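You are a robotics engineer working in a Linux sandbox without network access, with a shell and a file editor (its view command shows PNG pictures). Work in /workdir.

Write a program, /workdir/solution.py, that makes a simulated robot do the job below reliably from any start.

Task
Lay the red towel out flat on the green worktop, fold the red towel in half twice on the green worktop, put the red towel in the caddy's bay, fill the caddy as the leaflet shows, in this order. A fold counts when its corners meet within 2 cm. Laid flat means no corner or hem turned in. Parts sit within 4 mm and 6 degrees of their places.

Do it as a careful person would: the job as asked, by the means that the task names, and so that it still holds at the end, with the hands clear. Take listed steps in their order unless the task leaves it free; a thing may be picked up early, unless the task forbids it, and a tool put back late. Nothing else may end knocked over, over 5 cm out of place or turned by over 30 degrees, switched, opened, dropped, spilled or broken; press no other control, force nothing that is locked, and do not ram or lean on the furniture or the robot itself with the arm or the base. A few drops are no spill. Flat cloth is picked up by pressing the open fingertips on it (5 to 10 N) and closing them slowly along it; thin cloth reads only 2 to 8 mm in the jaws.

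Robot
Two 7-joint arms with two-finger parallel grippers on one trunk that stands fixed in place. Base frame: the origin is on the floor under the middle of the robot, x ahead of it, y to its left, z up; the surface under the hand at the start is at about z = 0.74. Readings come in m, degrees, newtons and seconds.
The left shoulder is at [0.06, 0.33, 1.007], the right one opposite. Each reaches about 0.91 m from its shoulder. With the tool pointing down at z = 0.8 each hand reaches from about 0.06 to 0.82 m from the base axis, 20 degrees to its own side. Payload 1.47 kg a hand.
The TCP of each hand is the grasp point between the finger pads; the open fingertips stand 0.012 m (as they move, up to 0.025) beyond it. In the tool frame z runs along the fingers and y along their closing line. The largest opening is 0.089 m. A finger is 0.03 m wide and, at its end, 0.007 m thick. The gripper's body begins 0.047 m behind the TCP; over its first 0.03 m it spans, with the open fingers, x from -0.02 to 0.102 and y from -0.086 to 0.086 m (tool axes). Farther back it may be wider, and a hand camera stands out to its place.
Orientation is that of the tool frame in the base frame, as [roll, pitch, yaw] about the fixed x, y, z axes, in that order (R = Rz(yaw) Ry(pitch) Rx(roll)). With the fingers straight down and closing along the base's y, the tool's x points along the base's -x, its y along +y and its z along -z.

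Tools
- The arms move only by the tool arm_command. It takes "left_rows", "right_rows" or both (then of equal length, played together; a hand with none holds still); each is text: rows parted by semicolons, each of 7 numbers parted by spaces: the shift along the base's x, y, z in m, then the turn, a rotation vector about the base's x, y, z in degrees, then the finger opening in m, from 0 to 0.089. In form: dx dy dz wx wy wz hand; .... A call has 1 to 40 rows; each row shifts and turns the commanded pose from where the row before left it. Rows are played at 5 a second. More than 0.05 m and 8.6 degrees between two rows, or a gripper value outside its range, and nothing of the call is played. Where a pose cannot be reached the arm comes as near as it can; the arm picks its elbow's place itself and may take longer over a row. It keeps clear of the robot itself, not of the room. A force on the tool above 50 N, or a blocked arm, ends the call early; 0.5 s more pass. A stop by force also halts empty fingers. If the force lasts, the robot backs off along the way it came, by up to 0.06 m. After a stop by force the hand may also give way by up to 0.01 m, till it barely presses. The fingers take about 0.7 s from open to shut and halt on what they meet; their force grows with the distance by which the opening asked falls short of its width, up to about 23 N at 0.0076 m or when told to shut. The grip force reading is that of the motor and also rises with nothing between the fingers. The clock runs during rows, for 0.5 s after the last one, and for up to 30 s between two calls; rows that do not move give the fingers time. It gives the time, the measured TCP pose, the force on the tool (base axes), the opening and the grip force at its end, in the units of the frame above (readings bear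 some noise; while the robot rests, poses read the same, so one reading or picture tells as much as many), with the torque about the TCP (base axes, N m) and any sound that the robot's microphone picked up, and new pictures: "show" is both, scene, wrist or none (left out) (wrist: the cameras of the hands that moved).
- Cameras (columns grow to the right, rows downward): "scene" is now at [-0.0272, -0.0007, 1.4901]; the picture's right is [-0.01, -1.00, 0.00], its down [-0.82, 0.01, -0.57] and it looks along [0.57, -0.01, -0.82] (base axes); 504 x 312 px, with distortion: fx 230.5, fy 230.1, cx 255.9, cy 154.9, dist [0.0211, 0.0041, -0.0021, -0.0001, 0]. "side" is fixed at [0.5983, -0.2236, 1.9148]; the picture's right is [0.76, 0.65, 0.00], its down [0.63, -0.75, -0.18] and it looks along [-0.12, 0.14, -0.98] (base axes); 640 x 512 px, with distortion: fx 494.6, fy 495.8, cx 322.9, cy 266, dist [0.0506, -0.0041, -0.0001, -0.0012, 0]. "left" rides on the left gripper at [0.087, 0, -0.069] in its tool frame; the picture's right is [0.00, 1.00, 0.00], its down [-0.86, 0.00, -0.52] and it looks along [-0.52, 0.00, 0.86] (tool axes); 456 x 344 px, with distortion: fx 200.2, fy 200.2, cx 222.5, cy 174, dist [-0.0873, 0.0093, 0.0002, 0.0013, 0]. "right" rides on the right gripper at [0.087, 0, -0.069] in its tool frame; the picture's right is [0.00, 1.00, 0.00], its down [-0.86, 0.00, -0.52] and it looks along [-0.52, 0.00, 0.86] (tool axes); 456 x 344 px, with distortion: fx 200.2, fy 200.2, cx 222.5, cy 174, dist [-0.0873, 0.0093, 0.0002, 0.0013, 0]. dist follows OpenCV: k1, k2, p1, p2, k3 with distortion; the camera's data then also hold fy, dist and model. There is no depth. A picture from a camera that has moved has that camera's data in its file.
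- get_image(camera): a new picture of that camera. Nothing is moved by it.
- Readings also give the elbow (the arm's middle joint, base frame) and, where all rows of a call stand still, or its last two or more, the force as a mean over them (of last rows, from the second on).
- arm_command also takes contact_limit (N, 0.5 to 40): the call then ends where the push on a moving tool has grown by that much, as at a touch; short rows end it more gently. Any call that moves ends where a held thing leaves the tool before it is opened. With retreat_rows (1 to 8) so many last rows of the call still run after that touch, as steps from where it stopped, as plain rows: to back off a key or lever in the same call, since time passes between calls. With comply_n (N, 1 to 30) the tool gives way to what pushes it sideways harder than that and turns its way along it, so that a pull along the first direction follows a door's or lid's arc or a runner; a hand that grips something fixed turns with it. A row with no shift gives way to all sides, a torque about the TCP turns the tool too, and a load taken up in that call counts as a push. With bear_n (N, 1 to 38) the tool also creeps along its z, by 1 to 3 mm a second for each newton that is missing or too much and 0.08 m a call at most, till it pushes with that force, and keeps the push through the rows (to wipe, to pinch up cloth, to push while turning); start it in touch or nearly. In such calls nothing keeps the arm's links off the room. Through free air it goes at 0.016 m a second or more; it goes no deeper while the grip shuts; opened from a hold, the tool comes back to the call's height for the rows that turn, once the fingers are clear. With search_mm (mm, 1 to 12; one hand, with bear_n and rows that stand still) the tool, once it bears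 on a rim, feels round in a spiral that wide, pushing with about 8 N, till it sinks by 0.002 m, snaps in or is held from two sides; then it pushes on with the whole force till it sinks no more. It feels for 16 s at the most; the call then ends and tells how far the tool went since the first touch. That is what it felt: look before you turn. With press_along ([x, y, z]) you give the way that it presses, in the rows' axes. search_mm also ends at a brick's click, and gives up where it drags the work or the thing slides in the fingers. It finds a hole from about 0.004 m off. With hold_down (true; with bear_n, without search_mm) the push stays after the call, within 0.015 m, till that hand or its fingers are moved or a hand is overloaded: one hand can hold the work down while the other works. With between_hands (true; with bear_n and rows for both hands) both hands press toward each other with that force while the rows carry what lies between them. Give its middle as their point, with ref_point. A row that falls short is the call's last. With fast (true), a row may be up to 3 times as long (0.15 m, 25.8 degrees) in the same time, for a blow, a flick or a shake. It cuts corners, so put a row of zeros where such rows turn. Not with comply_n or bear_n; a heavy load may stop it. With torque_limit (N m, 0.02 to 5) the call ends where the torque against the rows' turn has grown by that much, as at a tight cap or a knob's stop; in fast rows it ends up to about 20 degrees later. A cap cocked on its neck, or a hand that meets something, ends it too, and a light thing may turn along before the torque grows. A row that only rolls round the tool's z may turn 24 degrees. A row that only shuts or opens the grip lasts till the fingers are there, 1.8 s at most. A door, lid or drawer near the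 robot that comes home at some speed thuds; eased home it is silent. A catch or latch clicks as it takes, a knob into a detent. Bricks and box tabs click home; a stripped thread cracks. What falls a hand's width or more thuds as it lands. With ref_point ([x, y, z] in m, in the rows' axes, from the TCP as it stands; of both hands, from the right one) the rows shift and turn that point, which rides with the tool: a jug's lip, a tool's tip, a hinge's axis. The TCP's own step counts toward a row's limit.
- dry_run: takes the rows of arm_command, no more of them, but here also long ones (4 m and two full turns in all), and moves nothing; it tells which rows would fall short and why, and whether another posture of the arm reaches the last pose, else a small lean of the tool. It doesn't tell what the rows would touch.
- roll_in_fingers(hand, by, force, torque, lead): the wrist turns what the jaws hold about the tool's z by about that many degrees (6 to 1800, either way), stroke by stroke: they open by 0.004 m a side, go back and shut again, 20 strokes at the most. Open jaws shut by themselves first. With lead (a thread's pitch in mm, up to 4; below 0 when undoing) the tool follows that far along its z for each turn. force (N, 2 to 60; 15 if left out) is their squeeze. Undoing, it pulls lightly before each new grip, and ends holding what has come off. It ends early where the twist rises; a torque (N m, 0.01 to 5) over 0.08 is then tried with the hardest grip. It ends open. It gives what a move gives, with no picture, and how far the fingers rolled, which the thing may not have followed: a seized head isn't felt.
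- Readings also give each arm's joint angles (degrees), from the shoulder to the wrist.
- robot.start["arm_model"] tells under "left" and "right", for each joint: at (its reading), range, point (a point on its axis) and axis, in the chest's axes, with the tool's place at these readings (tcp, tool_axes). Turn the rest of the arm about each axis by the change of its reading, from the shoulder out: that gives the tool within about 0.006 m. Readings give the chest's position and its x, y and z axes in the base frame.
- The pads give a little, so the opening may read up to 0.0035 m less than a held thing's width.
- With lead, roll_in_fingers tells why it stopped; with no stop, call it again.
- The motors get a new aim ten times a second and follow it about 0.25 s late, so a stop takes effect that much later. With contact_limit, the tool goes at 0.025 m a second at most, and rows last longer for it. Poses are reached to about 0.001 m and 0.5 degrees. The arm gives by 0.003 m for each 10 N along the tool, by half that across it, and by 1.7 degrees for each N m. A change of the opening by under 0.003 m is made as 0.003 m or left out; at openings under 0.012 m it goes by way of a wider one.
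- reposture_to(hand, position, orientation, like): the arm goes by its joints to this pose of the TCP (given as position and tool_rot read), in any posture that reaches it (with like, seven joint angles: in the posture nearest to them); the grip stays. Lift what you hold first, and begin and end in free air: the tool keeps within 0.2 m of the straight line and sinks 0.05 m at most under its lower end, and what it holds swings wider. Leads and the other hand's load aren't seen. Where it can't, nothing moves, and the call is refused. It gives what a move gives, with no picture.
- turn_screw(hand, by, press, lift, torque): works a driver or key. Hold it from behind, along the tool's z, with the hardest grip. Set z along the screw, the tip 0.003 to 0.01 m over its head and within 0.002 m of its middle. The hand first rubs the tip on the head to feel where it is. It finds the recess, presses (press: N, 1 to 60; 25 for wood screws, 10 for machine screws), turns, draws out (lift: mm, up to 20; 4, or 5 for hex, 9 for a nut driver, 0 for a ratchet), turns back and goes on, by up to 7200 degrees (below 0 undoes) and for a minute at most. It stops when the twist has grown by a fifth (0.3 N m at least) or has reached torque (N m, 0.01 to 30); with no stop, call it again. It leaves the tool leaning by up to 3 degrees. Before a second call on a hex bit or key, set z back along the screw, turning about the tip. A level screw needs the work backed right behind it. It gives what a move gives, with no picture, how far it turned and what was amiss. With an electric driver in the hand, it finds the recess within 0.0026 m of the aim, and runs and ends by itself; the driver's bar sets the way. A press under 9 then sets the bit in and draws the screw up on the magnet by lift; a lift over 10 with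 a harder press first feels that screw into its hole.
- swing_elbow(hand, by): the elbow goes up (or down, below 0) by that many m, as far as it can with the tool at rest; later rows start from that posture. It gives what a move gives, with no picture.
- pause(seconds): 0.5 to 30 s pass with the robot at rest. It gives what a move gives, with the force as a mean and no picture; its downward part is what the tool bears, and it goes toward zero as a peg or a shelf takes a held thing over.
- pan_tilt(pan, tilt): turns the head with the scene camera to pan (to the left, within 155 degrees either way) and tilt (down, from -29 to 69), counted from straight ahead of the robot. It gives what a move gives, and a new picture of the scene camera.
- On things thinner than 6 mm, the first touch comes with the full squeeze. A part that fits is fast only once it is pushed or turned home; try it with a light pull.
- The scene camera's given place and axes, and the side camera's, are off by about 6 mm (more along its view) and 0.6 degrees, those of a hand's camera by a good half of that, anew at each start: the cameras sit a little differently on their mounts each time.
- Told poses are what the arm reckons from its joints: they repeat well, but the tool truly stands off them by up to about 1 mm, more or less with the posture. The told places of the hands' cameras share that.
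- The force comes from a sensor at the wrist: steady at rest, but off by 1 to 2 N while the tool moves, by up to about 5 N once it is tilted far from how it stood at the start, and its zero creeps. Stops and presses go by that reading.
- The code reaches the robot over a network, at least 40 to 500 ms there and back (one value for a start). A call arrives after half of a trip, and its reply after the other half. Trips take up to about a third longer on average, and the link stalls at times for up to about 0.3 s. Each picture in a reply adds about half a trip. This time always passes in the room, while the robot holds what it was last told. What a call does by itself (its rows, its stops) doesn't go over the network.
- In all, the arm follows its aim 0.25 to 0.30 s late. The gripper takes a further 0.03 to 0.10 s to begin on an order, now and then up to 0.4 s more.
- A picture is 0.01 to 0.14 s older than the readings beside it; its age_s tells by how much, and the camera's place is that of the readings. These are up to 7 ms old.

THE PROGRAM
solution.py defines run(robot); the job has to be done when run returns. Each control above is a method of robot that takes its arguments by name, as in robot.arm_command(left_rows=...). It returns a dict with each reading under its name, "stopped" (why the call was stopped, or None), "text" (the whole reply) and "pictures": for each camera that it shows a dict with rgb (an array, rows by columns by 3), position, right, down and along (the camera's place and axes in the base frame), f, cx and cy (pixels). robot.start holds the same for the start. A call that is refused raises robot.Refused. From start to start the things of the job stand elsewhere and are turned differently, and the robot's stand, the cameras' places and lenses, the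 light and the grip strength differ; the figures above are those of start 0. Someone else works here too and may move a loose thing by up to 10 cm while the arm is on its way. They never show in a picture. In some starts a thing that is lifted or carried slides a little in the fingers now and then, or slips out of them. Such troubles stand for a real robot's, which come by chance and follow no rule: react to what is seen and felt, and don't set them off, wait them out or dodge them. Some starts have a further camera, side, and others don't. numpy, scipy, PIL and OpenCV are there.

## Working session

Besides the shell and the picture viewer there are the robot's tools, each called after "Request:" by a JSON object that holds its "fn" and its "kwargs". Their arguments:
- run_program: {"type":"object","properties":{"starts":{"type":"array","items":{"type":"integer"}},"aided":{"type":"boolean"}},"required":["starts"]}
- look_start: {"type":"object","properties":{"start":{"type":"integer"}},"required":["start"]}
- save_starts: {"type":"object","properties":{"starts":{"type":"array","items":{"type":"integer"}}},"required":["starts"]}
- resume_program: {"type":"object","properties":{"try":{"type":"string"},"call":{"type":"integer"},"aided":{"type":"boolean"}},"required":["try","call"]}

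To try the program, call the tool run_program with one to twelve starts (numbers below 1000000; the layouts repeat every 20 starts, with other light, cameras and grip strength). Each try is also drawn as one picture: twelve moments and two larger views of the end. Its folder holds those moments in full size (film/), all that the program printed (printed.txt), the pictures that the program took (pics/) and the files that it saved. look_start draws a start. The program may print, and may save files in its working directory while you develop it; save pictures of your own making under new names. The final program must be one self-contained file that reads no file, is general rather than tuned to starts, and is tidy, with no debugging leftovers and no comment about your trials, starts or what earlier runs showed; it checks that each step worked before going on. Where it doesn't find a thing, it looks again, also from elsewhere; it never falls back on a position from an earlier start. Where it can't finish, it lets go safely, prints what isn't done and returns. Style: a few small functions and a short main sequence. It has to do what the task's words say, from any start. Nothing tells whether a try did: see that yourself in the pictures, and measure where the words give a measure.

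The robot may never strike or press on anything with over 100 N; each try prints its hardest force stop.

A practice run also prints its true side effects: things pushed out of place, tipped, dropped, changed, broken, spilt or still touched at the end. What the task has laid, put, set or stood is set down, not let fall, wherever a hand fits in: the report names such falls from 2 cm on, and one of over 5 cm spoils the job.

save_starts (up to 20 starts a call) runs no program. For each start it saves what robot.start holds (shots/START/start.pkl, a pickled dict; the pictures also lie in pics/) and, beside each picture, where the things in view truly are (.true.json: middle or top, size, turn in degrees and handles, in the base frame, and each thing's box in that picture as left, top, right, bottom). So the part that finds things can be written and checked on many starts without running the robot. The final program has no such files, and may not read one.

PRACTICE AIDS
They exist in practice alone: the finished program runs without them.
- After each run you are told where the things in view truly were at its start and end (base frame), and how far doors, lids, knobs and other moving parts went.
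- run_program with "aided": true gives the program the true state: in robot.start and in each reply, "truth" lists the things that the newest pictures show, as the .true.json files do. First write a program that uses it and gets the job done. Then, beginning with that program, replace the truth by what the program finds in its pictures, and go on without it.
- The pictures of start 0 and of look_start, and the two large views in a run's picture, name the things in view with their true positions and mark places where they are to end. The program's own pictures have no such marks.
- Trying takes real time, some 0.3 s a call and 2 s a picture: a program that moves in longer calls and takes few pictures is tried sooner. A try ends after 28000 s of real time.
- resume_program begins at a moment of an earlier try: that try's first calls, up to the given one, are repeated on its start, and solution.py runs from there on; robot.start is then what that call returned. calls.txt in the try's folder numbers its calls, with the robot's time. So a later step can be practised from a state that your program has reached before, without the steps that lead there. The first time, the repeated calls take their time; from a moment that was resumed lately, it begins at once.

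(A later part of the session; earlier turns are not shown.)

```bash
cd /workdir; cat src/c_room.py src/d_items.py src/e_scene.py
```

```text
# ---------------------------------------------------------------- worktop and caddy

Room = namedtuple("Room", "front right left leaflet_foot leaflet_left")
RIM, HOLE_FLOOR = TABLE + 0.034, TABLE + 0.006
CADDY_HALF = np.array([0.137, 0.142])
RACK_EDGE = 0.062
BAY = np.array([-0.034, 0.0])
HOLES = np.array([[0.0992, 0.1037], [0.0992, 0.0327], [0.0992, -0.0374], [0.0992, -0.1037]])
HOLE_RADII = (0.0242, 0.0242, 0.0195, 0.0195)


def find_room(views):
    """The worktop's front and ends and the leaflet's foot, from the green in views of both halves."""
    plans = [Plan(view, (0.1, -0.95), (1.0, 0.95), step=0.004) for view in views]
    green = np.any([ndimage.gaussian_filter(np.nan_to_num(abs(p.red) + abs(p.blue), nan=1), 1) < 0.14 for p in plans], axis=0)
    green = np.any(blobs(ndimage.binary_opening(green, iterations=2), 400) or [green], axis=0)
    x, y = plans[0].xy[:, 0, 0], plans[0].xy[0, :, 1]
    across = green.sum(0) > 25
    if across.sum() < 150:
        raise Failed("the worktop was not found")
    right, left = y[across][[0, -1]]
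    front = np.percentile(x[green.argmax(0)][across], 10)
    foot = np.percentile(x[-1 - green[::-1].argmax(0)][across & (abs(y - right - 0.26) < 0.07)], 85)
    beside_leaflet = green[abs(x - foot - 0.025) < 0.015].any(0) & (y > right + 0.35)
    return Room(front, right, left, foot, y[beside_leaflet.argmax()])


def on_caddy(caddy, points):
    """Base-frame places of points given in the frame of the caddy, which is [x, y, yaw]."""
    return caddy[:2] + turned(points, caddy[2])


def caddy_template(yaw, step):
    """Weights that are positive on the caddy's rack and rim, negative in its holes and round it."""
    cells = turned(grid((-0.22, -0.22), (0.22 + step / 2,) * 2, step), -yaw)
    outside = (abs(cells) - CADDY_HALF).max(-1)
    holes = np.any([length(cells - hole) < radius for hole, radius in zip(HOLES, HOLE_RADII)], axis=0)
    wood = (outside < 0) & ((outside > -0.007) | (cells[..., 0] > RACK_EDGE))
    weights = np.where(holes, -2.0, wood * 1.0) - 0.7 * ((outside > 0.003) & (outside < 0.02))
    return np.float32(weights / weights.clip(0).sum())


def step_up(plan, layer, low, high, usual):
    """How much a layer rises from some points to others; one strong rise counts as 1."""
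    return np.nansum(np.tanh((plan.sample(layer, high) - plan.sample(layer, low)) / usual))


def hole_contrast(plan, xy, index, margin):
    return step_up(plan, plan.light, xy + circle(HOLE_RADII[index] - margin), xy + circle(HOLE_RADII[index] + margin), 0.6)


def caddy_contrast(plan, caddy, margin, empty):
    """How well the caddy's outer edge and its empty holes lie on edges in the plan."""
    outside, inside = (on_caddy(caddy, outline(box(*CADDY_HALF + m), 16)) for m in (margin, -margin))
    holes = on_caddy(caddy, HOLES)
    return 0.5 * step_up(plan, plan.red, outside, inside, 0.3) + sum(hole_contrast(plan, holes[i], i, margin) for i in empty)


def find_caddy(view, room, empty=range(4)):
    """The caddy's place, or None."""
    coarse = Plan(view, (room.front - 0.15, room.right), (room.front + 0.5, room.right + 1.0), RIM, 0.004)
    wood = (abs(coarse.red - 0.39) < 0.14) & (abs(coarse.blue + 0.12) < 0.15) & (coarse.light > -0.5)
    wood = np.float32(wood & (coarse.xy[..., 0] > room.front - 0.03))
    matches = np.array([cv2.matchTemplate(wood, caddy_template(yaw, 0.004), cv2.TM_CCORR) for yaw in range(0, 360, 4)])
    turn, *cell = np.unravel_index(matches.argmax(), matches.shape)
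    log('caddy match', matches.max())  #DEV
    if matches.max() < 0.3:
        return None
    caddy = np.array([*(coarse.low + 0.22 + np.array(cell) * 0.004), 4.0 * turn])
    fine = Plan(view, caddy[:2] - 0.22, caddy[:2] + 0.22, RIM)
    for margin in (0.004, 0.0015):
        caddy = climb(lambda c: caddy_contrast(fine, c, margin, empty), caddy, np.array([1, 1, 300]) * margin)
    return caddy


# ---------------------------------------------------------------- finding the condiments

def worktop_nearby(plan, layer):
    """What a layer reads on the bare worktop round each cell."""
    bare = (abs(plan.red) < 0.09) & (abs(plan.red + plan.blue) < 0.13) & (plan.light > -0.6)
    return ndimage.uniform_filter(np.where(bare, layer, 0), 70) / (ndimage.uniform_filter(bare * 1.0, 70) + 1e-3)


def is_red(plan):
    return ramp(plan.red, 0.35, 0.85)


def is_yellow(plan):
    return ramp(-plan.blue, 0.15, 0.6) * ramp(plan.red, 0.7, 0.5)


def is_black(plan):
    return ramp(worktop_nearby(plan, plan.light) - plan.light, 0.2, 0.6) * ramp(plan.red, 0.35, 0.2)


def is_silvery(plan):
    pale = plan.red + plan.blue
    return ramp(pale, worktop_nearby(plan, pale) + 0.04, 0.2) * ramp(plan.red, 0.28, 0.2) * ramp(plan.light, -0.7, -0.4)


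# A part is a colour test and a convex profile of (height, radius) pairs; grip is the TCP's height over the foot.
Item = namedtuple("Item", "name radius height grip parts")
BOTTLE = [(0.001, 0.018), (0.005, 0.0235), (0.099, 0.0235), (0.131, 0.0173)]
NOZZLE = [(0.131, 0.007), (0.156, 0.002)]
POT = [(0.001, 0.0185), (0.058, 0.0185)]
CAP = [(0.068, 0.019), (0.083, 0.013)]
LEAFLET_ORDER = (
    Item("ketchup bottle", 0.0235, 0.156, 0.114, [(is_red, NOZZLE), (is_red, BOTTLE)]),
    Item("mustard bottle", 0.0235, 0.156, 0.114, [(is_yellow, NOZZLE), (is_yellow, BOTTLE)]),
    Item("salt pot", 0.019, 0.083, 0.068, [(is_silvery, CAP), (is_silvery, POT)]),
    Item("pepper pot", 0.019, 0.083, 0.068, [(is_silvery, CAP), (is_black, POT)]),
)
Place = namedtuple("Place", "foot axis")


def surface(profile, place):
    """Points on the rings of a profile that is set on a place."""
    first = np.cross(place.axis, [1, 0, 0] if abs(place.axis[2]) > 0.5 else UP)
    frame = np.array([first, np.cross(place.axis, first)]) / length(first)
    return np.vstack([place.foot + height * place.axis + circle(radius) @ frame for height, radius in profile])


def ground_under(caddy, xy, radius=0.0):
    """Height of what a thing of this radius rests on: the worktop, the towel in the bay, the rack or a hole's floor."""
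    local = turned(xy - caddy[:2], -caddy[2])
    if (abs(local) > CADDY_HALF).any():
        return TABLE
    if local[0] < RACK_EDGE:
        return HOLE_FLOOR + 0.004
    in_hole = (length(HOLES - local) < 0.006) & (np.array(HOLE_RADII) > radius)
    return HOLE_FLOOR if radius and in_hole.any() else RIM


def item_colours(plan, room, caddy, item):
    """For each part, +1 where its colour shows, -1 where another does, and 0 where that tells nothing."""
    x, y = np.moveaxis(plan.xy, -1, 0)
    beyond = (x < room.front + 0.01) | (x > room.leaflet_foot - 0.012) | (y < room.right + 0.012)
    over_caddy = (abs(turned(plan.xy - caddy[:2], -caddy[2])) < CADDY_HALF + 0.02).all(-1)
    doubtful = {is_red: over_caddy & (plan.red < 1.15), is_yellow: False, is_silvery: beyond, is_black: beyond}
    colours = [(np.nan_to_num(2 * test(plan) - 1), doubtful[test]) for test, _ in item.parts]
    return [np.where(doubt, np.minimum(colour, 0), colour) for colour, doubt in colours]


def silhouette_match(plan, colours, item, place):
    """For each part, the sum of its colour over its silhouette, and the silhouette's area."""
    hulls = [plan.cells(plan.shadow(surface(profile, place))) for _, profile in item.parts]
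    low = np.maximum(np.vstack(hulls).min(0).astype(int) - 2, 0)
    window = tuple(slice(a, max(a, b)) for a, b in zip(low, np.vstack(hulls).max(0).astype(int) + 3))
    covered = np.zeros(plan.seen[window].shape)
    sums = np.zeros((len(hulls), 2))
    for index, hull in enumerate(hulls if covered.size else []):
        mask = np.zeros(covered.shape, np.uint8)
        cv2.fillConvexPoly(mask, cv2.convexHull(np.int32((hull - low)[:, ::-1] * 16)), 255, cv2.LINE_AA, 4)
        share = np.maximum(mask / 255 - covered, 0)
        covered += share
        sums[index] = np.sum(share * colours[index][window]), np.sum(share * plan.seen[window])
    return sums


def item_guesses(plan, colours, item):
    """Rough middles of the item, standing (x, y) and lying (x, y, bearing), from the patches of its colours."""
    patches = ndimage.binary_opening(np.max(colours, axis=0) > 0, iterations=4)
    for patch in [p for p in blobs(patches, 400) if (colours[0][p] > 0).sum() > 150][:5]:
        seen_at = plan.xy[patch].mean(0)
        standing, lying = (seen_at + (plan.eye[:2] - seen_at) * up / (plan.eye[2] - TABLE) for up in (0.55 * item.height, item.radius))
        way = bearing(np.linalg.svd(plan.xy[patch] - seen_at, full_matrices=False)[2][0])
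        yield from (standing, np.append(lying, way), np.append(lying, way + 180))


def find_item(views, room, caddy, item, guess=None):
    """The item's place, standing or lying, or None; with a guess it is only sought there."""
    def place_of(v):
        if len(v) == 2:
            return Place(np.append(v, ground_under(caddy, v, item.radius)), UP)
        foot = v[:2] - unit(v[2]) * item.height / 2
        return Place(np.append(foot, ground_under(caddy, v[:2]) + item.radius), np.append(unit(v[2]), 0))

    def match(v):
        return sum(silhouette_match(plan, c, item, place_of(v)) for plan, c in zip(plans, colours))

    def convincing(sums):
        if guess is not None:
            return (sums[:, 0] > 0.4 * sums[:, 1] + 200).any()
        return sums[:, 0].sum() > 0.4 * sums[:, 1].sum() and sums[-1, 0] > 0.15 * sums[-1, 1] + 20

    window = [(room.front - 0.08, room.right - 0.06), (room.leaflet_foot + 0.1, room.leaflet_left + 0.35)]
    plans = [Plan(view, *(window if guess is None else (guess[:2] - 0.16, guess[:2] + 0.16))) for view in views]
    colours = [item_colours(plan, room, caddy, item) for plan in plans]
    guesses = [guess] if guess is not None else [g for plan, c in zip(plans, colours) for g in item_guesses(plan, c, item)]
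    fits = [climb(lambda v: match(v)[:, 0].sum() / 1000, g, np.array([0.008, 0.008, 8])[:len(g)]) for g in guesses]
    log('item', item.name, [(v.round(3).tolist(), match(v).round().tolist()) for v in sorted(fits, key=lambda v: -match(v)[:, 0].sum())[:3]])  #DEV
    fits = [v for v in fits if convincing(match(v))]
    return place_of(max(fits, key=lambda v: match(v)[:, 0].sum())) if fits else None


# ---------------------------------------------------------------- keeping clear, looking about

def shell(low, high):
    """Points on the faces of a box, about 2 cm apart."""
    axes = [np.linspace(a, b, int((b - a) / 0.02) + 2) for a, b in zip(low, high)]
    points = np.stack(np.meshgrid(*axes), -1).reshape(-1, 3)
    return points[(np.isclose(points, low) | np.isclose(points, high)).any(1)]


HAND_BODY = np.vstack([shell((-0.02, -0.086, -0.077), (0.102, 0.086, -0.047)),
                       shell((-0.05, -0.06, -0.15), (0.115, 0.06, -0.077))])


def hand_points(p, load=None):
    half = max(p[6] / 2, load.radius if load else 0)
    finger = np.array([[x, half + y, z] for x in (-0.015, 0.015) for y, z in ((0.008, 0.015), (0.012, -0.015), (0.03, -0.045))])
    points = [HAND_BODY, finger, finger * [1, -1, 1]]
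    if load:
        points.append(surface([(0, load.radius), (0.04, load.radius)], Place(load.grip * UP, -UP)))
    return attitude(p).apply(np.vstack(points)) + p[:3]


def clearance(scene, p, load=None, but=None):
    """The gap between the hand with its load and the walls, leaflet, caddy and condiments other than one."""
    room, points = scene.room, hand_points(p, load)
    x, y, z = points.T
    leaflet = [0.94 * (room.leaflet_foot - x) + 0.34 * (z - TABLE), y - room.leaflet_left, room.right + 0.1 - y, z - TABLE - 0.27]
    caddy = [*(abs(turned(points[:, :2] - scene.caddy[:2], -scene.caddy[2])) - CADDY_HALF).T, z - RIM]
    gaps = [y - room.right, room.left - y, room.leaflet_foot + 0.2 - x, np.max(leaflet, axis=0), np.max(caddy, axis=0)]
    for item, place in scene.places:
        if item is not but:
            up = np.clip((points - place.foot) @ place.axis, 0, item.height - item.radius)
            gaps.append(length(points - place.foot - np.outer(up, place.axis)) - item.radius)
    return np.min(gaps)


def wrist_allows(hand, p):
    return abs(p[3] - azimuth(hand, p)) < 168


def viewpoint(hand, xy, height, heading=0.0):
    """The pose whose camera sees this place from above, at this height over the worktop."""
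    way = unit(heading)
    for lean in (20, 12, 4, -4, -12):
        back = 0.087 - 0.0015 * lean + height * np.tan(np.radians(lean - 15))
        p = pose(xy - way * back, TABLE + height - 0.095, heading, OPEN, way * lean)
        if wrist_out(hand, p) > 0.15:
            break
    return in_reach(hand, p)


def travel(arms, hand, goal, over):
    """Go to a pose: up, across at no less than a height, and down."""
    start = arms.at(hand)
    high = [in_reach(hand, changed(p, z=max(start[2], goal[2], over))) for p in (start, goal)]
    if arms.move({hand: high + [goal]}):
        raise Failed(f"the {hand} hand did not get to its place")


def look_from(arms, hand, xy, height, heading=0.0, over=0.95):
    travel(arms, hand, viewpoint(hand, np.asarray(xy, float), height, heading), over)
    return arms.look(hand)


Scene = namedtuple("Scene", "room caddy places")
REST = {LEFT: pose((0.33, 0.3), 1.27, 0, OPEN, (20, 0)), RIGHT: pose((0.33, -0.33), 1.27, 0, OPEN, (20, 0))}


def park(arms, hand):
    travel(arms, hand, in_reach(hand, pose((0.38, 1.1 * SHOULDER[hand][1]), 1.12, 0, OPEN)), 0.95)


def get_ready(arms):
    """Bring both hands to rest above the worktop, cameras forward, and survey it."""
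    arms.move({hand: [changed(arms.at(hand), z=1.1), changed(REST[hand], z=1.15, heading=arms.at(hand)[3], lean=(0, 0))] for hand in REST})
    for hand in REST:
        arms.unwind(hand, REST[hand])
    views = {hand: arms.look(hand) for hand in REST}
    room = find_room(views.values())
    return Scene(room, locate_caddy(arms, room, [views[RIGHT]]), [])


def locate_caddy(arms, room, views=(), empty=range(4)):
    spots = [(room.front + x, room.right + y) for x, y in ((0.17, 0.45), (0.22, 0.35), (0.2, 0.55))]
    for view in chain(views, (look_from(arms, RIGHT, spot, 0.42) for spot in spots)):
        caddy = find_caddy(view, room, empty)
        if caddy is not None:
            return caddy
    raise Failed("the caddy was not found")


def calibrate(arms, scene, hand):
    """Find where the hand's camera sits, from its fingertips against the bare worktop."""
    for x, y in ((0.2, 0.0), (0.26, 0.05), (0.23, -0.03)):
        spot = (scene.room.front + x, free_from(scene) + 0.1 + y)
        travel(arms, hand, in_reach(hand, pose(spot, 0.86, 0, OPEN)), 1.05)
        shift, contrast = camera_shift(arms.look(hand), arms.width(hand))
        log('shift', hand, shift * 1000, contrast)  #DEV
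        if contrast > 0.3 and length(shift) < 0.015:
            arms.camera_shift[hand] = shift
            break
    park(arms, hand)


def free_from(scene):
    """The y from which the worktop, to the left of the caddy and the leaflet, is free for the towel."""
    return max(on_caddy(scene.caddy, box(*CADDY_HALF))[:, 1].max() + 0.04, scene.room.leaflet_left + 0.08)
```

```bash
cd /workdir; cat src/h_fill.py; cat dev/zf.py dev/x10.py dev/m2.py dev/mk.sh dev/mkr.sh; cat dev/mm.py
```

```text
# ---------------------------------------------------------------- filling the caddy

OVER_ITEMS = 0.95


def survey_items(arms, room, index):
    """The caddy and the condiments, looking on from further places until the one that is due is found."""
    spots = [(0.17, 0.45, 0), (0.2, 0.2, 0), (0.2, 0.33, 90), (0.12, 0.3, 0), (0.22, 0.7, 0)]
    views = []
    for x, y, heading in spots:
        views.append(look_from(arms, RIGHT, (room.front + x, room.right + y), 0.44, heading))
        if len(views) < 2:
            continue
        caddy = locate_caddy(arms, room, views, range(index, 4))
        done = [(item, Place(np.append(hole, HOLE_FLOOR), UP)) for item, hole in zip(LEAFLET_ORDER[:index], on_caddy(caddy, HOLES))]
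        loose = [(item, find_item(views[-2:], room, caddy, item)) for item in LEAFLET_ORDER[index:]]
        if loose[0][1]:
            return Scene(room, caddy, done + [pair for pair in loose if pair[1]])
    raise Failed(f"the {LEAFLET_ORDER[index].name} was not found")


def best_grip(scene, item, xy, z, liked):
    """The pose for the fingers round a standing item whose heading leaves the hand the most room."""
    poses = [pose(xy, z + item.grip, heading, 2 * item.radius + 0.022) for heading in range(-180, 190, 10)]
    return max((p for p in poses if wrist_allows(RIGHT, p)),
               key=lambda p: min(clearance(scene, p, but=item), 0.03) - 3e-5 * abs(p[3] - liked))


def aim_at_hole(arms, scene, index, seat):
    """The seating pose, corrected by a close look at the hole, or None if the hole is not there."""
    travel(arms, RIGHT, changed(seat, z=OVER_ITEMS, opening=OPEN), OVER_ITEMS)
    plan = Plan(arms.look(RIGHT), seat[:2] - 0.06, seat[:2] + 0.06, RIM, 0.0005)
    hole = seat[:2]
    for margin in (0.005, 0.0012):
        hole = climb(lambda xy: hole_contrast(plan, xy, index, margin), hole, margin)
    log('hole', hole, hole - seat[:2], hole_contrast(plan, hole, index, 0.002))  #DEV
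    return changed(seat, hole - seat[:2]) if hole_contrast(plan, hole, index, 0.002) > 7 else None


def pick_up(arms, scene, item, grip):
    """Look once more from right above, then take hold; tells whether the item is held."""
    travel(arms, RIGHT, changed(grip, z=grip[2] + 0.1 + 0.156 - item.height, opening=OPEN), OVER_ITEMS)
    place = find_item([arms.look(RIGHT)], scene.room, scene.caddy, item, grip[:2])
    if place is None or length(place.foot[:2] - grip[:2]) > 0.012:
        return False
    grip = changed(grip, place.foot[:2] - grip[:2])
    arms.move({RIGHT: [changed(grip, (0, 0, 0.06))]})
    return close_on(arms, item, grip)


def close_on(arms, item, grip):
    arms.move({RIGHT: [grip]}, step=0.01, contact_limit=6)
    if arms.at(RIGHT)[2] > grip[2] + 0.006:
        return False
    arms.move({RIGHT: [changed(arms.at(RIGHT), opening=0)]}, rest=1)
    return holds(arms, item)


def holds(arms, item):
    return 1.4 * item.radius < arms.width(RIGHT) < 2 * item.radius + 0.004


def carrying_path(scene, item, start, goal):
    """The shortest way that keeps clear of the other things and over the worktop; a high one if no low one does."""
    def room_along(path):
        poses = np.vstack([np.linspace(a, b, 8) for a, b in zip([start] + path, path)])
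        return min(min(clearance(scene, p, item, item), p[0] - scene.room.front - 0.025) for p in poses)

    middle = (start + goal) / 2
    detours = sorted(grid((-0.12, -0.12), (0.13, 0.13), 0.04).reshape(-1, 2), key=length)
    paths = [[changed(middle, d, heading=h), goal] for d in detours for h in (middle[3], goal[3], start[3])]
    least = min(0.008, room_along([start]), clearance(scene, goal, item, item)) - 0.001
    high = [changed(p, z=HOLE_FLOOR + 0.17 + item.grip) for p in (start, goal)] + [goal]
    return next((path for path in paths if room_along(path) > least), high)


def lower_into_hole(arms, item, seat):
    """Lower the held item till it rests, feeling for the hole if it meets the rim; tells whether it is in."""
    def inside():
        return holds(arms, item) and arms.at(RIGHT)[2] < seat[2] + 0.02

    arms.move({RIGHT: [changed(seat, (0, 0, 0.034))]})
    arms.move({RIGHT: [changed(seat, (0, 0, -0.004))]}, step=0.008, contact_limit=4)
    if holds(arms, item) and not inside():
        arms.play({RIGHT: [[0] * 7] * 3}, bear_n=8, search_mm=5)
    if inside() and arms.at(RIGHT)[2] > seat[2] + 0.003:
        arms.move({RIGHT: [changed(arms.at(RIGHT), z=seat[2] - 0.002)]}, step=0.008, contact_limit=8)
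    return inside()


def let_go(arms, item):
    here = changed(arms.at(RIGHT), opening=2 * item.radius + 0.022)
    arms.move({RIGHT: [here]}, rest=2)
    arms.move({RIGHT: [changed(here, -0.07 * attitude(here).apply(UP))]}, step=0.025)


def set_down(arms, item, p):
    """Put the held item on what lies under a pose."""
    if not arms.move({RIGHT: [changed(p, (0, 0, 0.025))]}, step=0.02):
        arms.move({RIGHT: [changed(p, (0, 0, -0.008))]}, step=0.008, contact_limit=3)
    let_go(arms, item)


def move_to_hole(arms, scene, index):
    """One go at taking a standing item to its hole; tells whether it was set in."""
    item, place = scene.places[index]
    seat = best_grip(scene, item, on_caddy(scene.caddy, HOLES[index]), HOLE_FLOOR, 110)
    seat = aim_at_hole(arms, scene, index, seat)
    if seat is None or not pick_up(arms, scene, item, best_grip(scene, item, place.foot, place.foot[2], seat[3])):
        let_go(arms, item)
        return False
    taken, seat = arms.at(RIGHT), changed(seat, opening=0)
    start, goal = (changed(p, z=RIM + 0.012 + item.grip) for p in (taken, seat))
    path = carrying_path(scene, item, start, goal)
    log('path', np.array(path)[:, :4].round(3).tolist())  #DEV
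    arms.move({RIGHT: [start] + path}, step=0.02)
    seated = holds(arms, item) and lower_into_hole(arms, item, seat)
    if seated or not holds(arms, item):
        let_go(arms, item)
    else:
        arms.move({RIGHT: path[::-1] + [start]}, step=0.02)
        set_down(arms, item, taken)
    return seated


def stand_up(arms, scene, index):
    """Take a lying item by its middle, tip it upright and set it on the free part of the worktop."""
    item, place = scene.places[index]
    way = place.axis[:2]
    heading = azimuth(RIGHT, place.foot) + np.clip(wrap(bearing(way) - azimuth(RIGHT, place.foot)), -168, 168)
    grips = [(pose(place.foot[:2] + way * (up + 0.008), place.foot[2] + 0.008, heading, 2 * item.radius + 0.02, -way * lean), up, lean)
             for lean in (28, 18) for up in item.height * np.array([0.5, 0.4, 0.6])]
    grip, up, lean = max(grips, key=lambda g: min(clearance(scene, g[0], but=item), 0.015))
    log('stand_up', grip, clearance(scene, grip, but=item))  #DEV
    if clearance(scene, grip, but=item) < -0.01:
        raise Failed(f"the {item.name} lies where the hand does not fit")
    travel(arms, RIGHT, changed(grip, (0, 0, 0.05)), 1.0)
    if not close_on(arms, item, grip):
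        return let_go(arms, item)
    spot = np.array([max(scene.room.front + 0.16, 0.44), free_from(scene) + 0.07])
    facing = azimuth(RIGHT, spot)
    upright = pose(spot, TABLE + up + 0.008, facing, 0, unit(facing) * (90 - lean))
    lifted = changed(grip, z=1.0, opening=0)
    over = pose(spot, 1.0, facing, 0, -unit(facing) * lean)
    arms.move({RIGHT: [lifted, changed(over, lean=(0, 0)), changed(over, z=0.88, lean=(0, 0)), changed(upright, z=0.88)]}, step=0.03)
    set_down(arms, item, upright) if holds(arms, item) else let_go(arms, item)


def is_seated(scene, index):
    item, place = scene.places[index]
    return place.axis[2] > 0.5 and length(place.foot[:2] - on_caddy(scene.caddy, HOLES[index])) < 0.006


def fill_hole(arms, room, index):
    for _ in range(8):
        scene = survey_items(arms, room, index)
        item, place = scene.places[index]
        log('fill', item.name, place, arms.things.get(item.name, {}).get('centre'), scene.caddy)  #DEV
        if place.axis[2] < 0.5:
            stand_up(arms, scene, index)
        elif is_seated(scene, index) or move_to_hole(arms, scene, index):
            return
    raise Failed(f"the {item.name} did not go into its hole")
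def SNAP(arms,tag=''):
    r=arms.robot.get_image(camera='scene'); arms.n+=1
    cv2.imwrite(f'h{arms.n:03d}.png',r['pictures']['scene']['rgb'][...,::-1])
    for t in r.get('truth') or []:
        if t['name']=='red towel': arms.things['red towel']=t; log(f'#{arms.n} snap',np.round(np.array(t['own_corners'])*1000).astype(int).tolist(),tag)
def corner_of(self, way, side):
    tip = self.edge[(self.edge @ (way + side)).argmax()]
    near = self.edge[length(self.edge - tip) < 0.035]
    return way * np.percentile(near @ way, 80) + side * np.percentile(near @ side, 80)
Cloth.corner=corner_of
def true_free(arms, near, n=1):
    c=np.array(arms.things['red towel']['own_corners'])
    d=length(c[:,:2]-near)+3*np.maximum(c[:,2]-0.75,0)
    return c[np.argsort(d)[:n],:2].mean(0)


def fold1(arms, scene, flat, w=0.058, bias=0.0):
    corner = work_corner(scene)
    fold(arms, flat.halving_line(90, (0.016, 0.016), bias), w, corner + [0.21, TOWEL_LENGTH / 2], 90, TOWEL_WIDTH / 2)
    park(arms, RIGHT)
    doubled = look_at_towel(arms, scene, LEFT, corner + [0.12, 0.22], 0.4)
    log('doubled')
    return doubled
def tips_at(xy, z, heading, lean, opening=0):
    p = pose(xy, z, heading, opening, lean * unit(heading + 90))
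    return changed(p, -0.024 * attitude(p).apply(UP))
def fold2(arms, scene, strip, e=0.055, w=0.059, lean=45, bias=0.0, force=7):
    ends = strip.halving_line(0, (0.016, 0.016), bias)
    heading = bearing(ends[1] - ends[0])
    grip = pose(ends[0] + unit(heading) * (e - 0.016), TOUCH + 0.003, heading, w)
    travel(arms, LEFT, changed(grip, z=0.83), 0.86)
    pinch(arms, {LEFT: grip}, {LEFT: np.zeros(2)}, force)
    arms.look(LEFT)
    half = TOWEL_LENGTH / 2 - 0.03
    origin = work_corner(scene) + [0.03 + e, 0.0]
    def at(s, z, ln): return tips_at(origin + [0, s], TABLE + z, 0, -ln)
    carry(arms, {LEFT: [changed(arms.at(LEFT), z=0.9), at(0, half + 0.015, 0)]}, 0.03, 3)
    SNAP(arms, 'hang'); arms.look(LEFT)
    carry(arms, {LEFT: [at(0.02, half - 0.01, lean / 2), at(0.08, half - 0.05, lean), at(half + 0.02, 0.03, lean), at(half + 0.06, 0.012, lean)]}, 0.025)
    SNAP(arms, 'laid'); arms.look(LEFT)
    here = arms.at(LEFT)
    arms.move({LEFT: [changed(here, (0, 0, 0.005), opening=0.022)]}, rest=2)
    arms.move({LEFT: [changed(here, (0, 0.04, 0.005), opening=0.022), changed(here, (0, 0.05, 0.08), opening=0.022)]}, 0.012)
    stack = look_at_towel(arms, scene, LEFT, origin + [0.02, 0.15], 0.28)
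    log('stack')
    return stack
import re
TRY,START=map(int,re.findall(r'(\d+)_start(\d+)',os.getcwd())[0])
def SNAP(arms,tag=''):
    r=arms.robot.get_image(camera='scene'); arms.n+=1
    cv2.imwrite(f'h{arms.n:03d}.png',r['pictures']['scene']['rgb'][...,::-1])
    for t in r.get('truth') or []:
        if t['name']=='red towel': log(f'#{arms.n} snap',np.round(np.array(t['own_corners'])*1000).astype(int).tolist())
def post(arms,scene,st,what):
    h,loc=st.frame(0); lo=np.percentile(loc,8,axis=0); hi=np.percentile(loc,92,axis=0)
    P=lambda x,y:st.middle+turned([x,y],h)
    if what=='iron': pts=[P(lo[0]+0.006,lo[1]+0.02),P(lo[0]+0.004,lo[1]+0.02)]
    if what=='pull': pts=[P(lo[0]+0.008,(lo[1]+hi[1])/2-0.03),P(lo[0]-0.04,(lo[1]+hi[1])/2-0.03)]
    if what=='mid': pts=[P(hi[0]-0.04,lo[1]+0.03),P(hi[0]-0.09,lo[1]+0.03)]
    if what=='push': pts=[P(hi[0]+0.025,lo[1]+0.018),P(hi[0]-0.02,lo[1]+0.018)]
    ps=[over_tips(in_reach(RIGHT,pose(p,TOUCH+0.005,h-90,0))) for p in pts]
    drag(arms,{RIGHT:ps})
    st=look_at_towel(arms,scene,RIGHT,st.middle,0.3); log('stack',what); return st
def run(robot):
    arms=Arms(robot); k=sorted(ORDER).index(START)
    try:
        scene=get_ready(arms); log(scene)
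        for h in REST: calibrate(arms,scene,h)
        c=lay_flat(arms,scene)
        st=fold_twice(arms,scene,c,(0.075,0.088,0.065)[k%3],0.004); log('stack',(0.075,0.088,0.065)[k%3])
        for what in (('iron','pull','push'),('pull','mid','push'),('mid','iron','push'),('push','iron','mid'))[k//3]: st=post(arms,scene,st,what)
    except Failed as e: print(e); log('FAILED',e); let_towel_go(arms,scene)
ORDER=[20,21,23,24,25,26,28,29,30,32,34,35]
def run(robot):
    arms,scene=resume(robot)
    try:
        fold2(arms,scene,Cloth(arms.look(LEFT),scene))
    except Failed as e: print(e); log('FAILED',e)
# mk.sh main.py : dev build;  mk.sh : final build
cd /workdir
if [ -n "$1" ]; then cat src/[a-y]_*.py $1 > solution.py; else cat src/[a-z]_*.py | grep -v '#DEV' > solution.py; fi
python3 -m py_compile solution.py && wc -l solution.py
# mkr.sh run main.py : build with the scenes of an earlier run, for resume_program
python3 - "$1" > /tmp/head.py <<'P'
import sys,glob,re
print('SAVED={')
for d in sorted(glob.glob(f'runs/{int(sys.argv[1]):03d}_start*')):
    t=open(d+'/log.txt').read(); m=re.search(r'Scene\(.*?places=\[\]\)',t,re.S)
    if not m: continue
    sh={h:[float(x)/1000 for x in v.split()] for h,v in re.findall(r'shift (\w+) \[(.*?)\]',t)}
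    print(d.split('start')[1],':(',' '.join(m[0].replace('array','np.array').split()),',',sh,'),')
print('''}
import re
TRY,START=map(int,re.findall(r'(\\d+)_start(\\d+)',os.getcwd())[0])
def resume(robot):
    arms=Arms(robot); scene,sh=SAVED[START]; log(scene)
    for h in sh: arms.camera_shift[h]=np.array(sh[h]); log('shift',h,np.array(sh[h])*1000)
    return arms,scene
def HANG(arms):
    r=arms.robot.get_image(camera='scene'); arms.n+=1
    cv2.imwrite(f'h{arms.n:03d}.png',r['pictures']['scene']['rgb'][...,::-1])''')
P
cat /tmp/head.py "$2" > /tmp/main.py; sh dev/mk.sh /tmp/main.py
# mm.py run start cols calls : hand pictures (pNNN) and scene snaps (hNNN) in one sheet
import sys,os,pickle,cv2,numpy as np
ims=[]; cols=int(sys.argv[1])
for spec in sys.argv[2:]:
    run,ss,cs=spec.split(':')
    for s in ss.split(','):
      for c in cs.split(','):
        d=f'runs/{int(run):03d}_start{s}/'; c=int(c)
        if os.path.exists(d+f'p{c:03d}.pkl'): im=pickle.load(open(d+f'p{c:03d}.pkl','rb'))['pic']['rgb'][30:300,60:400,::-1].copy()
        elif os.path.exists(d+f'h{c:03d}.png'): im=cv2.resize(cv2.imread(d+f'h{c:03d}.png')[50:265,120:390],(340,270),interpolation=cv2.INTER_CUBIC)
        else: im=np.zeros((270,340,3),np.uint8)
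        cv2.putText(im,f'{s}:{c}',(3,14),0,0.5,(0,255,255),1); ims.append(im)
while len(ims)%cols: ims.append(ims[0]*0)
cv2.imwrite('view/a.png',np.vstack([np.hstack(ims[i:i+cols]) for i in range(0,len(ims),cols)]))
```

```bash
cd /workdir; cat runs/036_start20/log.txt | cut -c1-260; ls runs/036_start20; python3 dev/mm.py 3 036:20:$(ls runs/036_start20 | grep -E '^[ph][0-9]+\.(pkl|png)' | sed 's/[a-z.]//g' | sort -n | tr '\n' ',' | sed 's/,$//')
```

```text
Scene(room=Room(front=np.float64(0.2680000000000001), right=np.float64(-0.6859999999999997), left=np.float64(0.6940000000000015), leaflet_foot=np.float64(0.6280000000000004), leaflet_left=np.float64(-0.0979999999999992)), caddy=array([  0.444,  -0.252, 264.071
shift left [-1.437  0.6    0.709]
shift right [ 5.392 -1.416 -2.296]
#1 look left [[417, 16, 742], [431, 19, 742], [437, 455, 742], [433, 453, 741]] 0.5
#2 t=181.7 (4.4) L [0.345 0.236 0.831] [0 0 0] F[-0.1, -0.3, 0.0] w0.0591 j[ 13 -19   6 161   3  38  16] 
#3 t=183.1 (1.4) L [0.344 0.236 0.772] [-1  0  0] F[0.0, 0.0, 0.0] w0.0591 j[ 12  -6   7 164   2  23  16] 
#4 t=191.7 (8.6) L [0.346 0.236 0.767] [-1  0  0] F[0.8, 1.2, 4.7] w0.0056 j[ 12  -5   7 164   2  21  16] 
#5 look left [[415, 29, 743], [428, 32, 742], [434, 441, 742], [430, 438, 741]] 0.47
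#6 t=196.6 (4.9) L [0.381 0.018 0.971] [0 0 0] F[-0.2, 0.0, -0.2] w0.0056 j[ 20  -4  24 121   2  64  43] 
#7 snap [[433, 35, 741], [445, 4, 741], [468, 36, 742], [454, 40, 741]] hang
#8 look left [[433, 35, 741], [445, 4, 741], [468, 36, 742], [454, 40, 741]] 0.06
#9 t=202.4 (5.8) L [0.383 0.29  0.769] [  0   0 -45] F[-0.6, 0.8, 0.8] w0.0039 j[  5  12 -21 148  60  57 -67] 
#10 snap [[450, 64, 741], [459, 65, 752], [477, 76, 741], [469, 70, 741]] laid
#11 look left [[450, 64, 741], [459, 65, 752], [477, 76, 741], [469, 70, 741]] 0.26
#12 t=205.3 (2.9) L [0.383 0.289 0.773] [  0   0 -45] F[-0.4, 1.3, 0.4] w0.0221 j[  5  11 -22 148  60  58 -66] 
#13 t=208.5 (3.2) L [0.384 0.339 0.85 ] [  0   0 -45] F[-0.4, 1.1, 0.4] w0.0221 j[  1  -1 -27 145  43  66 -55] 
#14 t=211.7 (3.2) L [0.321 0.166 0.925] [ 0 20  1] F[-0.1, 1.0, -0.2] w0.0888 j[  6 -51  36 165  23  45  20] 
#15 look left [[450, 64, 741], [459, 64, 751], [477, 76, 741], [469, 70, 741]] 0.27
stack
calls.txt
film
film.png
h007.png
h010.png
log.txt
p001.pkl
p005.pkl
p008.pkl
p011.pkl
p015.pkl
pics
printed.txt
solution.py
```

View /workdir/view/a.png

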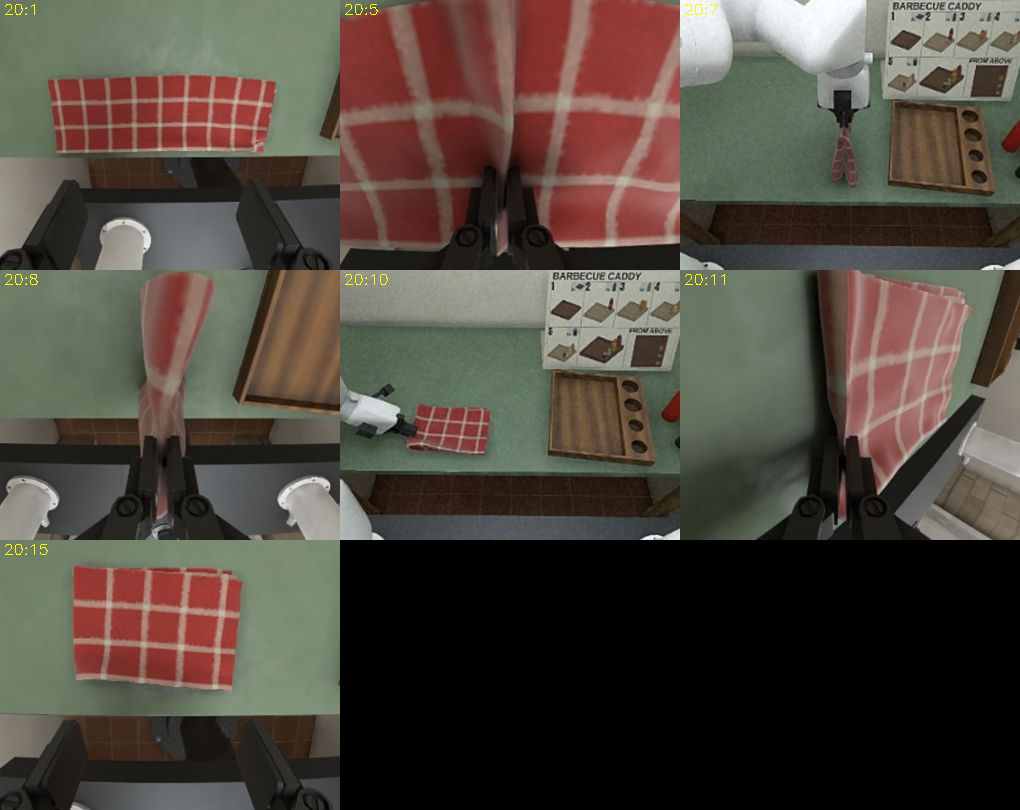

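```bash
cd /workdir; cat dev/pv.py; grep -E "Scene|look|draw|flat|FAILED|laid" runs/031_start29/log.txt | cut -c1-170 | head -50; grep -E "w0.00|w0.01" runs/034_start20/log.txt | cut -c1-220 | head -8
```

```text
# pv.py run cols scale hx hy key[@n] starts : plan views of the look that precedes a log line starting with key
exec(open('dev/t12.py').read().split("if __name__=='__main__':\n    ims")[0])
run,cols,sc,hx,hy=int(sys.argv[1]),int(sys.argv[2]),float(sys.argv[3]),float(sys.argv[4]),float(sys.argv[5]); ims=[]
for spec in sys.argv[6:]:
    key,ss=spec.split(':'); key,_,nth=key.partition('@')
    for s in ss.split(','):
        scn=scene_of(run,s); hits=[]; last=None
        for l in open(f'runs/{run:03d}_start{s}/log.txt'):
            m=re.match(r'#(\d+) look',l)
            if m: last=int(m[1])
            if l.startswith(key) and last: hits.append((last,l))
        if key[0].isdigit(): hits=[(int(k),'') for k in key.split('+')]
        if nth: hits=[hits[int(n)] for n in nth.split('+') if -len(hits)<=int(n)<len(hits)]
        for c,l in hits:
            v=ld(run,s,c); cl=Cloth(v,scn); t=v.d['truth'].get('red towel',{})
            mid=(cl.edge.min(0)+cl.edge.max(0))/2
            im=draw(cl,v,t.get('own_corners'),(hx,hy),sc,mid)
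            cv2.putText(im,f'{s}:{c} '+re.sub(r'(\.\d{3})\d+',r'\1',l.strip())[:14],(3,14),0,0.45,(0,255,255),1); ims.append(im)
tile(ims,cols)
#4 look left [[351, 309, 741], [337, 150, 741], [509, 174, 741], [535, 375, 741]] 0.32
#5 look right [[351, 309, 741], [337, 150, 741], [509, 174, 741], [535, 375, 741]] 0.32
Scene(room=Room(front=np.float64(0.17600000000000007), right=np.float64(-0.7939999999999998), left=np.float64(0.5820000000000014), leaflet_foot=np.float64(0.5400000000000
#7 look left [[351, 309, 741], [337, 150, 741], [509, 174, 741], [535, 375, 741]] 0.32
#10 look right [[351, 309, 741], [337, 150, 741], [509, 174, 741], [535, 375, 741]] 0.32
#14 look left [[351, 309, 741], [337, 150, 741], [509, 174, 741], [535, 375, 741]] 0.32
draw 0.38 Tip(xy=array([0.339, 0.151]), inward=np.float64(62.028062497948795), angle=np.float64(88.32659763594953), blunt=np.float64(0.0045943774226847225), bent=np.float
#21 look left [[180, 163, 741], [260, -102, 742], [518, 161, 743], [501, 343, 741]] 0.74
draw 0.14 Tip(xy=array([0.5  , 0.336]), inward=np.float64(-109.94163098777464), angle=np.float64(90.9727638957834), blunt=np.float64(0.0032563754608039546), bent=np.float
#27 look left [[258, 339, 741], [316, 65, 742], [642, 243, 741], [589, 516, 741]] 0.93
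draw 0.86 Tip(xy=array([0.671, 0.231]), inward=np.float64(149.17645424924473), angle=np.float64(109.5970677940858), blunt=np.float64(0.004383534001330628), bent=np.float6
#35 look left [[354, 352, 741], [232, 90, 742], [572, -61, 741], [743, 159, 741]] 0.95
draw 0.24 Tip(xy=array([0.357, 0.344]), inward=np.float64(-68.09027096621332), angle=np.float64(89.46809929023276), blunt=np.float64(0.004032727323777315), bent=np.float6
#41 look left [[255, 514, 741], [142, 244, 742], [526, 68, 741], [651, 331, 741]] 0.98
draw 0.93 Tip(xy=array([0.181, 0.223]), inward=np.float64(34.62785269914439), angle=np.float64(110.74429460171123), blunt=np.float64(0.0005759560664599506), bent=np.float
#48 look left [[168, 148, 676], [222, -119, 742], [617, 60, 741], [500, 328, 741]] 0.97
draw 0.18 Tip(xy=array([0.501, 0.32 ]), inward=np.float64(-113.20800352731084), angle=np.float64(90.08940663852871), blunt=np.float64(0.0037170622873799754), bent=np.floa
#54 look left [[194, 325, 741], [321, 60, 742], [708, 248, 741], [586, 514, 741]] 1.0
draw 0.2 Tip(xy=array([0.321, 0.061]), inward=np.float64(66.17975121250552), angle=np.float64(90.27984063450859), blunt=np.float64(0.004205660722655496), bent=np.float64(
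#60 look left [[310, 4, 741], [593, -86, 741], [726, 318, 741], [450, 417, 741]] 1.0
draw 0.14 Tip(xy=array([0.452, 0.41 ]), inward=np.float64(-65.15576214182133), angle=np.float64(91.82476815796407), blunt=np.float64(0.003356664891194892), bent=np.float6
#67 look left [[276, 72, 741], [570, 93, 742], [538, 522, 741], [245, 507, 741]] 1.0
draw 0.2 Tip(xy=array([0.28 , 0.072]), inward=np.float64(51.51442880793071), angle=np.float64(90.82028099600116), blunt=np.float64(0.004058200402633185), bent=np.float64(
#79 look left [[251, -91, 741], [538, -21, 741], [441, 395, 741], [161, 334, 728]] 1.0
draw 0.62 Tip(xy=array([0.439, 0.383]), inward=np.float64(-119.32208951379712), angle=np.float64(95.26950454483456), blunt=np.float64(0.004634766298500238), bent=np.float
#86 look left [[265, -19, 741], [557, 17, 742], [507, 446, 741], [216, 412, 741]] 1.0
draw 0.13 Tip(xy=array([0.555, 0.015]), inward=np.float64(142.4416286071812), angle=np.float64(92.20879116166975), blunt=np.float64(0.003010446652382251), bent=np.float64
FAILED the left hand did not get to its place
#5 t=156.6 (13.4) L [0.467 0.439 0.766] [90  0  0] F[-0.2, -0.8, 7.4] w0.0031 j[-15  13   0 139   0  27  75] R [0.463 0.035 0.767] [-90   0   0] F[-0.3, 1.2, 5.0] w0.0028 j[ 16  34  28 110 -24  41 148] 
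#6 t=159.6 (3.0) L [0.506 0.444 0.922] [90  0  0] F[-0.1, -0.4, -0.2] w0.0028 j[-14   1   0 124   0  56  75] R [0.507 0.038 0.922] [-90   0   0] F[-0.3, 0.2, 0.3] w0.0028 j[ 14  26  31  94 -15  64 139] 
#8 t=163.5 (3.9) L [0.303 0.444 0.772] [90  0  0] F[-0.4, -0.1, 0.0] w0.0028 j[-20 -12  -6 170  -3  23  67] R [0.304 0.04  0.772] [-90   0   0] F[-0.4, 0.3, 1.0] w0.0028 j[ 22  18  33 134 -20  32 161] 
#16 t=187.4 (3.4) L [0.419 0.035 0.768] [-90   0  -1] F[-2.2, -0.3, 7.4] w0.0109 j[ 32  19   7 130  -4  30 -48] 
#18 t=192.5 (5.1) L [ 0.438 -0.001  1.196] [-90   0 -30] F[-0.4, 0.7, -0.1] w0.0109 j[ 19  -7  10  94  28  78 -64] 
#20 t=195.2 (2.7) L [0.437 0.067 1.141] [-90   0 -30] F[-0.5, 0.7, 0.2] w0.0109 j[ 16 -14   5 110  30  75 -75] 
#22 t=199.3 (4.1) L [0.438 0.262 0.936] [-90   0 -30] F[-0.4, 0.7, 0.3] w0.0109 j[   8  -13  -12  139   32   60 -112] 
#24 t=202.8 (3.5) L [0.439 0.127 0.829] [-90   0  -9] F[0.0, 0.2, 0.1] w0.0109 j[ 19   4   7 139  14  34 -76] 
```

```bash
cd /workdir; grep -E "look|flat|FAILED|laid" runs/031_start21/log.txt | cut -c1-120 | tail -28; cat dev/zc.py; python3 -c "
import pickle,glob
f=sorted(glob.glob('runs/031_start21/p*.pkl'))[-1]
print(pickle.load(open(f,'rb'))['truth']['red towel'])"
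```

```text
#5 look right [[579, 387, 741], [555, 257, 746], [681, 203, 741], [742, 360, 741]] 0.29
#7 look left [[579, 387, 741], [555, 257, 746], [681, 203, 741], [742, 360, 741]] 0.29
#10 look right [[579, 387, 741], [555, 257, 746], [681, 203, 741], [742, 360, 741]] 0.29
#14 look left [[579, 387, 741], [555, 257, 746], [681, 203, 741], [742, 360, 741]] 0.29
#20 look left [[585, 342, 741], [467, 286, 741], [442, -94, 741], [661, -45, 741]] 0.64
#26 look left [[721, 570, 741], [545, 512, 741], [489, 98, 741], [755, 152, 741]] 0.82
#32 look left [[871, 326, 741], [595, 406, 741], [455, -2, 741], [726, -69, 741]] 0.98
#38 look left [[717, 552, 741], [421, 563, 741], [401, 126, 741], [678, 134, 741]] 1.0
flat 10.6 [0.296 0.439]
#44 look left [[544, 406, 741], [368, 295, 639], [429, -112, 741], [680, 13, 741]] 0.89
#50 look left [[729, 567, 741], [433, 544, 741], [456, 111, 741], [732, 145, 741]] 1.0
flat 10.6 [0.295 0.439]
#56 look left [[842, 335, 741], [554, 403, 741], [446, -19, 741], [722, -70, 741]] 1.0
#62 look left [[716, 538, 741], [420, 564, 741], [379, 128, 741], [658, 121, 741]] 1.0
flat 9.4 [0.296 0.439]
#68 look left [[518, 414, 741], [368, 287, 619], [432, -111, 741], [677, 28, 741]] 0.87
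#74 look left [[730, 566, 741], [433, 556, 741], [439, 121, 741], [717, 144, 741]] 0.99
flat 10.1 [0.295 0.439]
#80 look left [[837, 336, 741], [549, 401, 741], [445, -22, 741], [722, -70, 741]] 1.0
#86 look left [[718, 538, 741], [423, 566, 741], [377, 130, 741], [657, 121, 741]] 1.0
flat 9.4 [0.296 0.439]
#92 look left [[518, 413, 741], [368, 287, 619], [430, -111, 741], [676, 26, 741]] 0.87
#98 look left [[730, 567, 741], [433, 555, 741], [441, 120, 741], [719, 144, 741]] 0.99
flat 10.1 [0.295 0.439]
#104 look left [[839, 335, 741], [551, 403, 741], [444, -20, 741], [721, -70, 741]] 1.0
#110 look left [[717, 536, 741], [421, 565, 741], [374, 129, 741], [654, 119, 741]] 1.0
flat 9.6 [0.296 0.439]
FAILED the towel did not come to lie flat
# zc.py run cols half corner start:calls ... : zoom on a true corner (index) in the given looks
exec(open('dev/t12.py').read().split("if __name__=='__main__':\n    ims")[0])
run,cols,half=int(sys.argv[1]),int(sys.argv[2]),float(sys.argv[3]); ims=[]
for spec in sys.argv[4:]:
    s,cs,ks=spec.split(':'); scn=scene_of(run,s)
    for c in cs.split(','):
        v=ld(run,s,int(c)); cl=Cloth(v,scn); C=np.array(v.d['truth']['red towel']['own_corners'])
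        for k in ks:
            im=draw(cl,v,C,half,0.14/half,C[int(k),:2]); cv2.putText(im,f'{s}:{c} c{k} z{(C[int(k),2]-.74)*1000:.0f}',(3,14),0,0.45,(0,255,255),1); ims.append(im)
tile(ims,cols)
{'name': 'red towel', 'centre': [0.545, 0.333, 0.741], 'corners': [[0.374, 0.129, 0.741], [0.653, 0.105, 0.743], [0.717, 0.536, 0.741], [0.421, 0.565, 0.741]], 'top_z': 0.745, 'own_corners': [[0.717, 0.536, 0.741], [0.421, 0.565, 0.741], [0.374, 0.129, 0.741], [0.654, 0.119, 0.741]], 'lies_open': 1.0}
```

```bash
cd /workdir; python3 dev/zc.py 31 4 0.05 21:14,20,26,32,38,62,104,110:3
```

```text
(no output)
```

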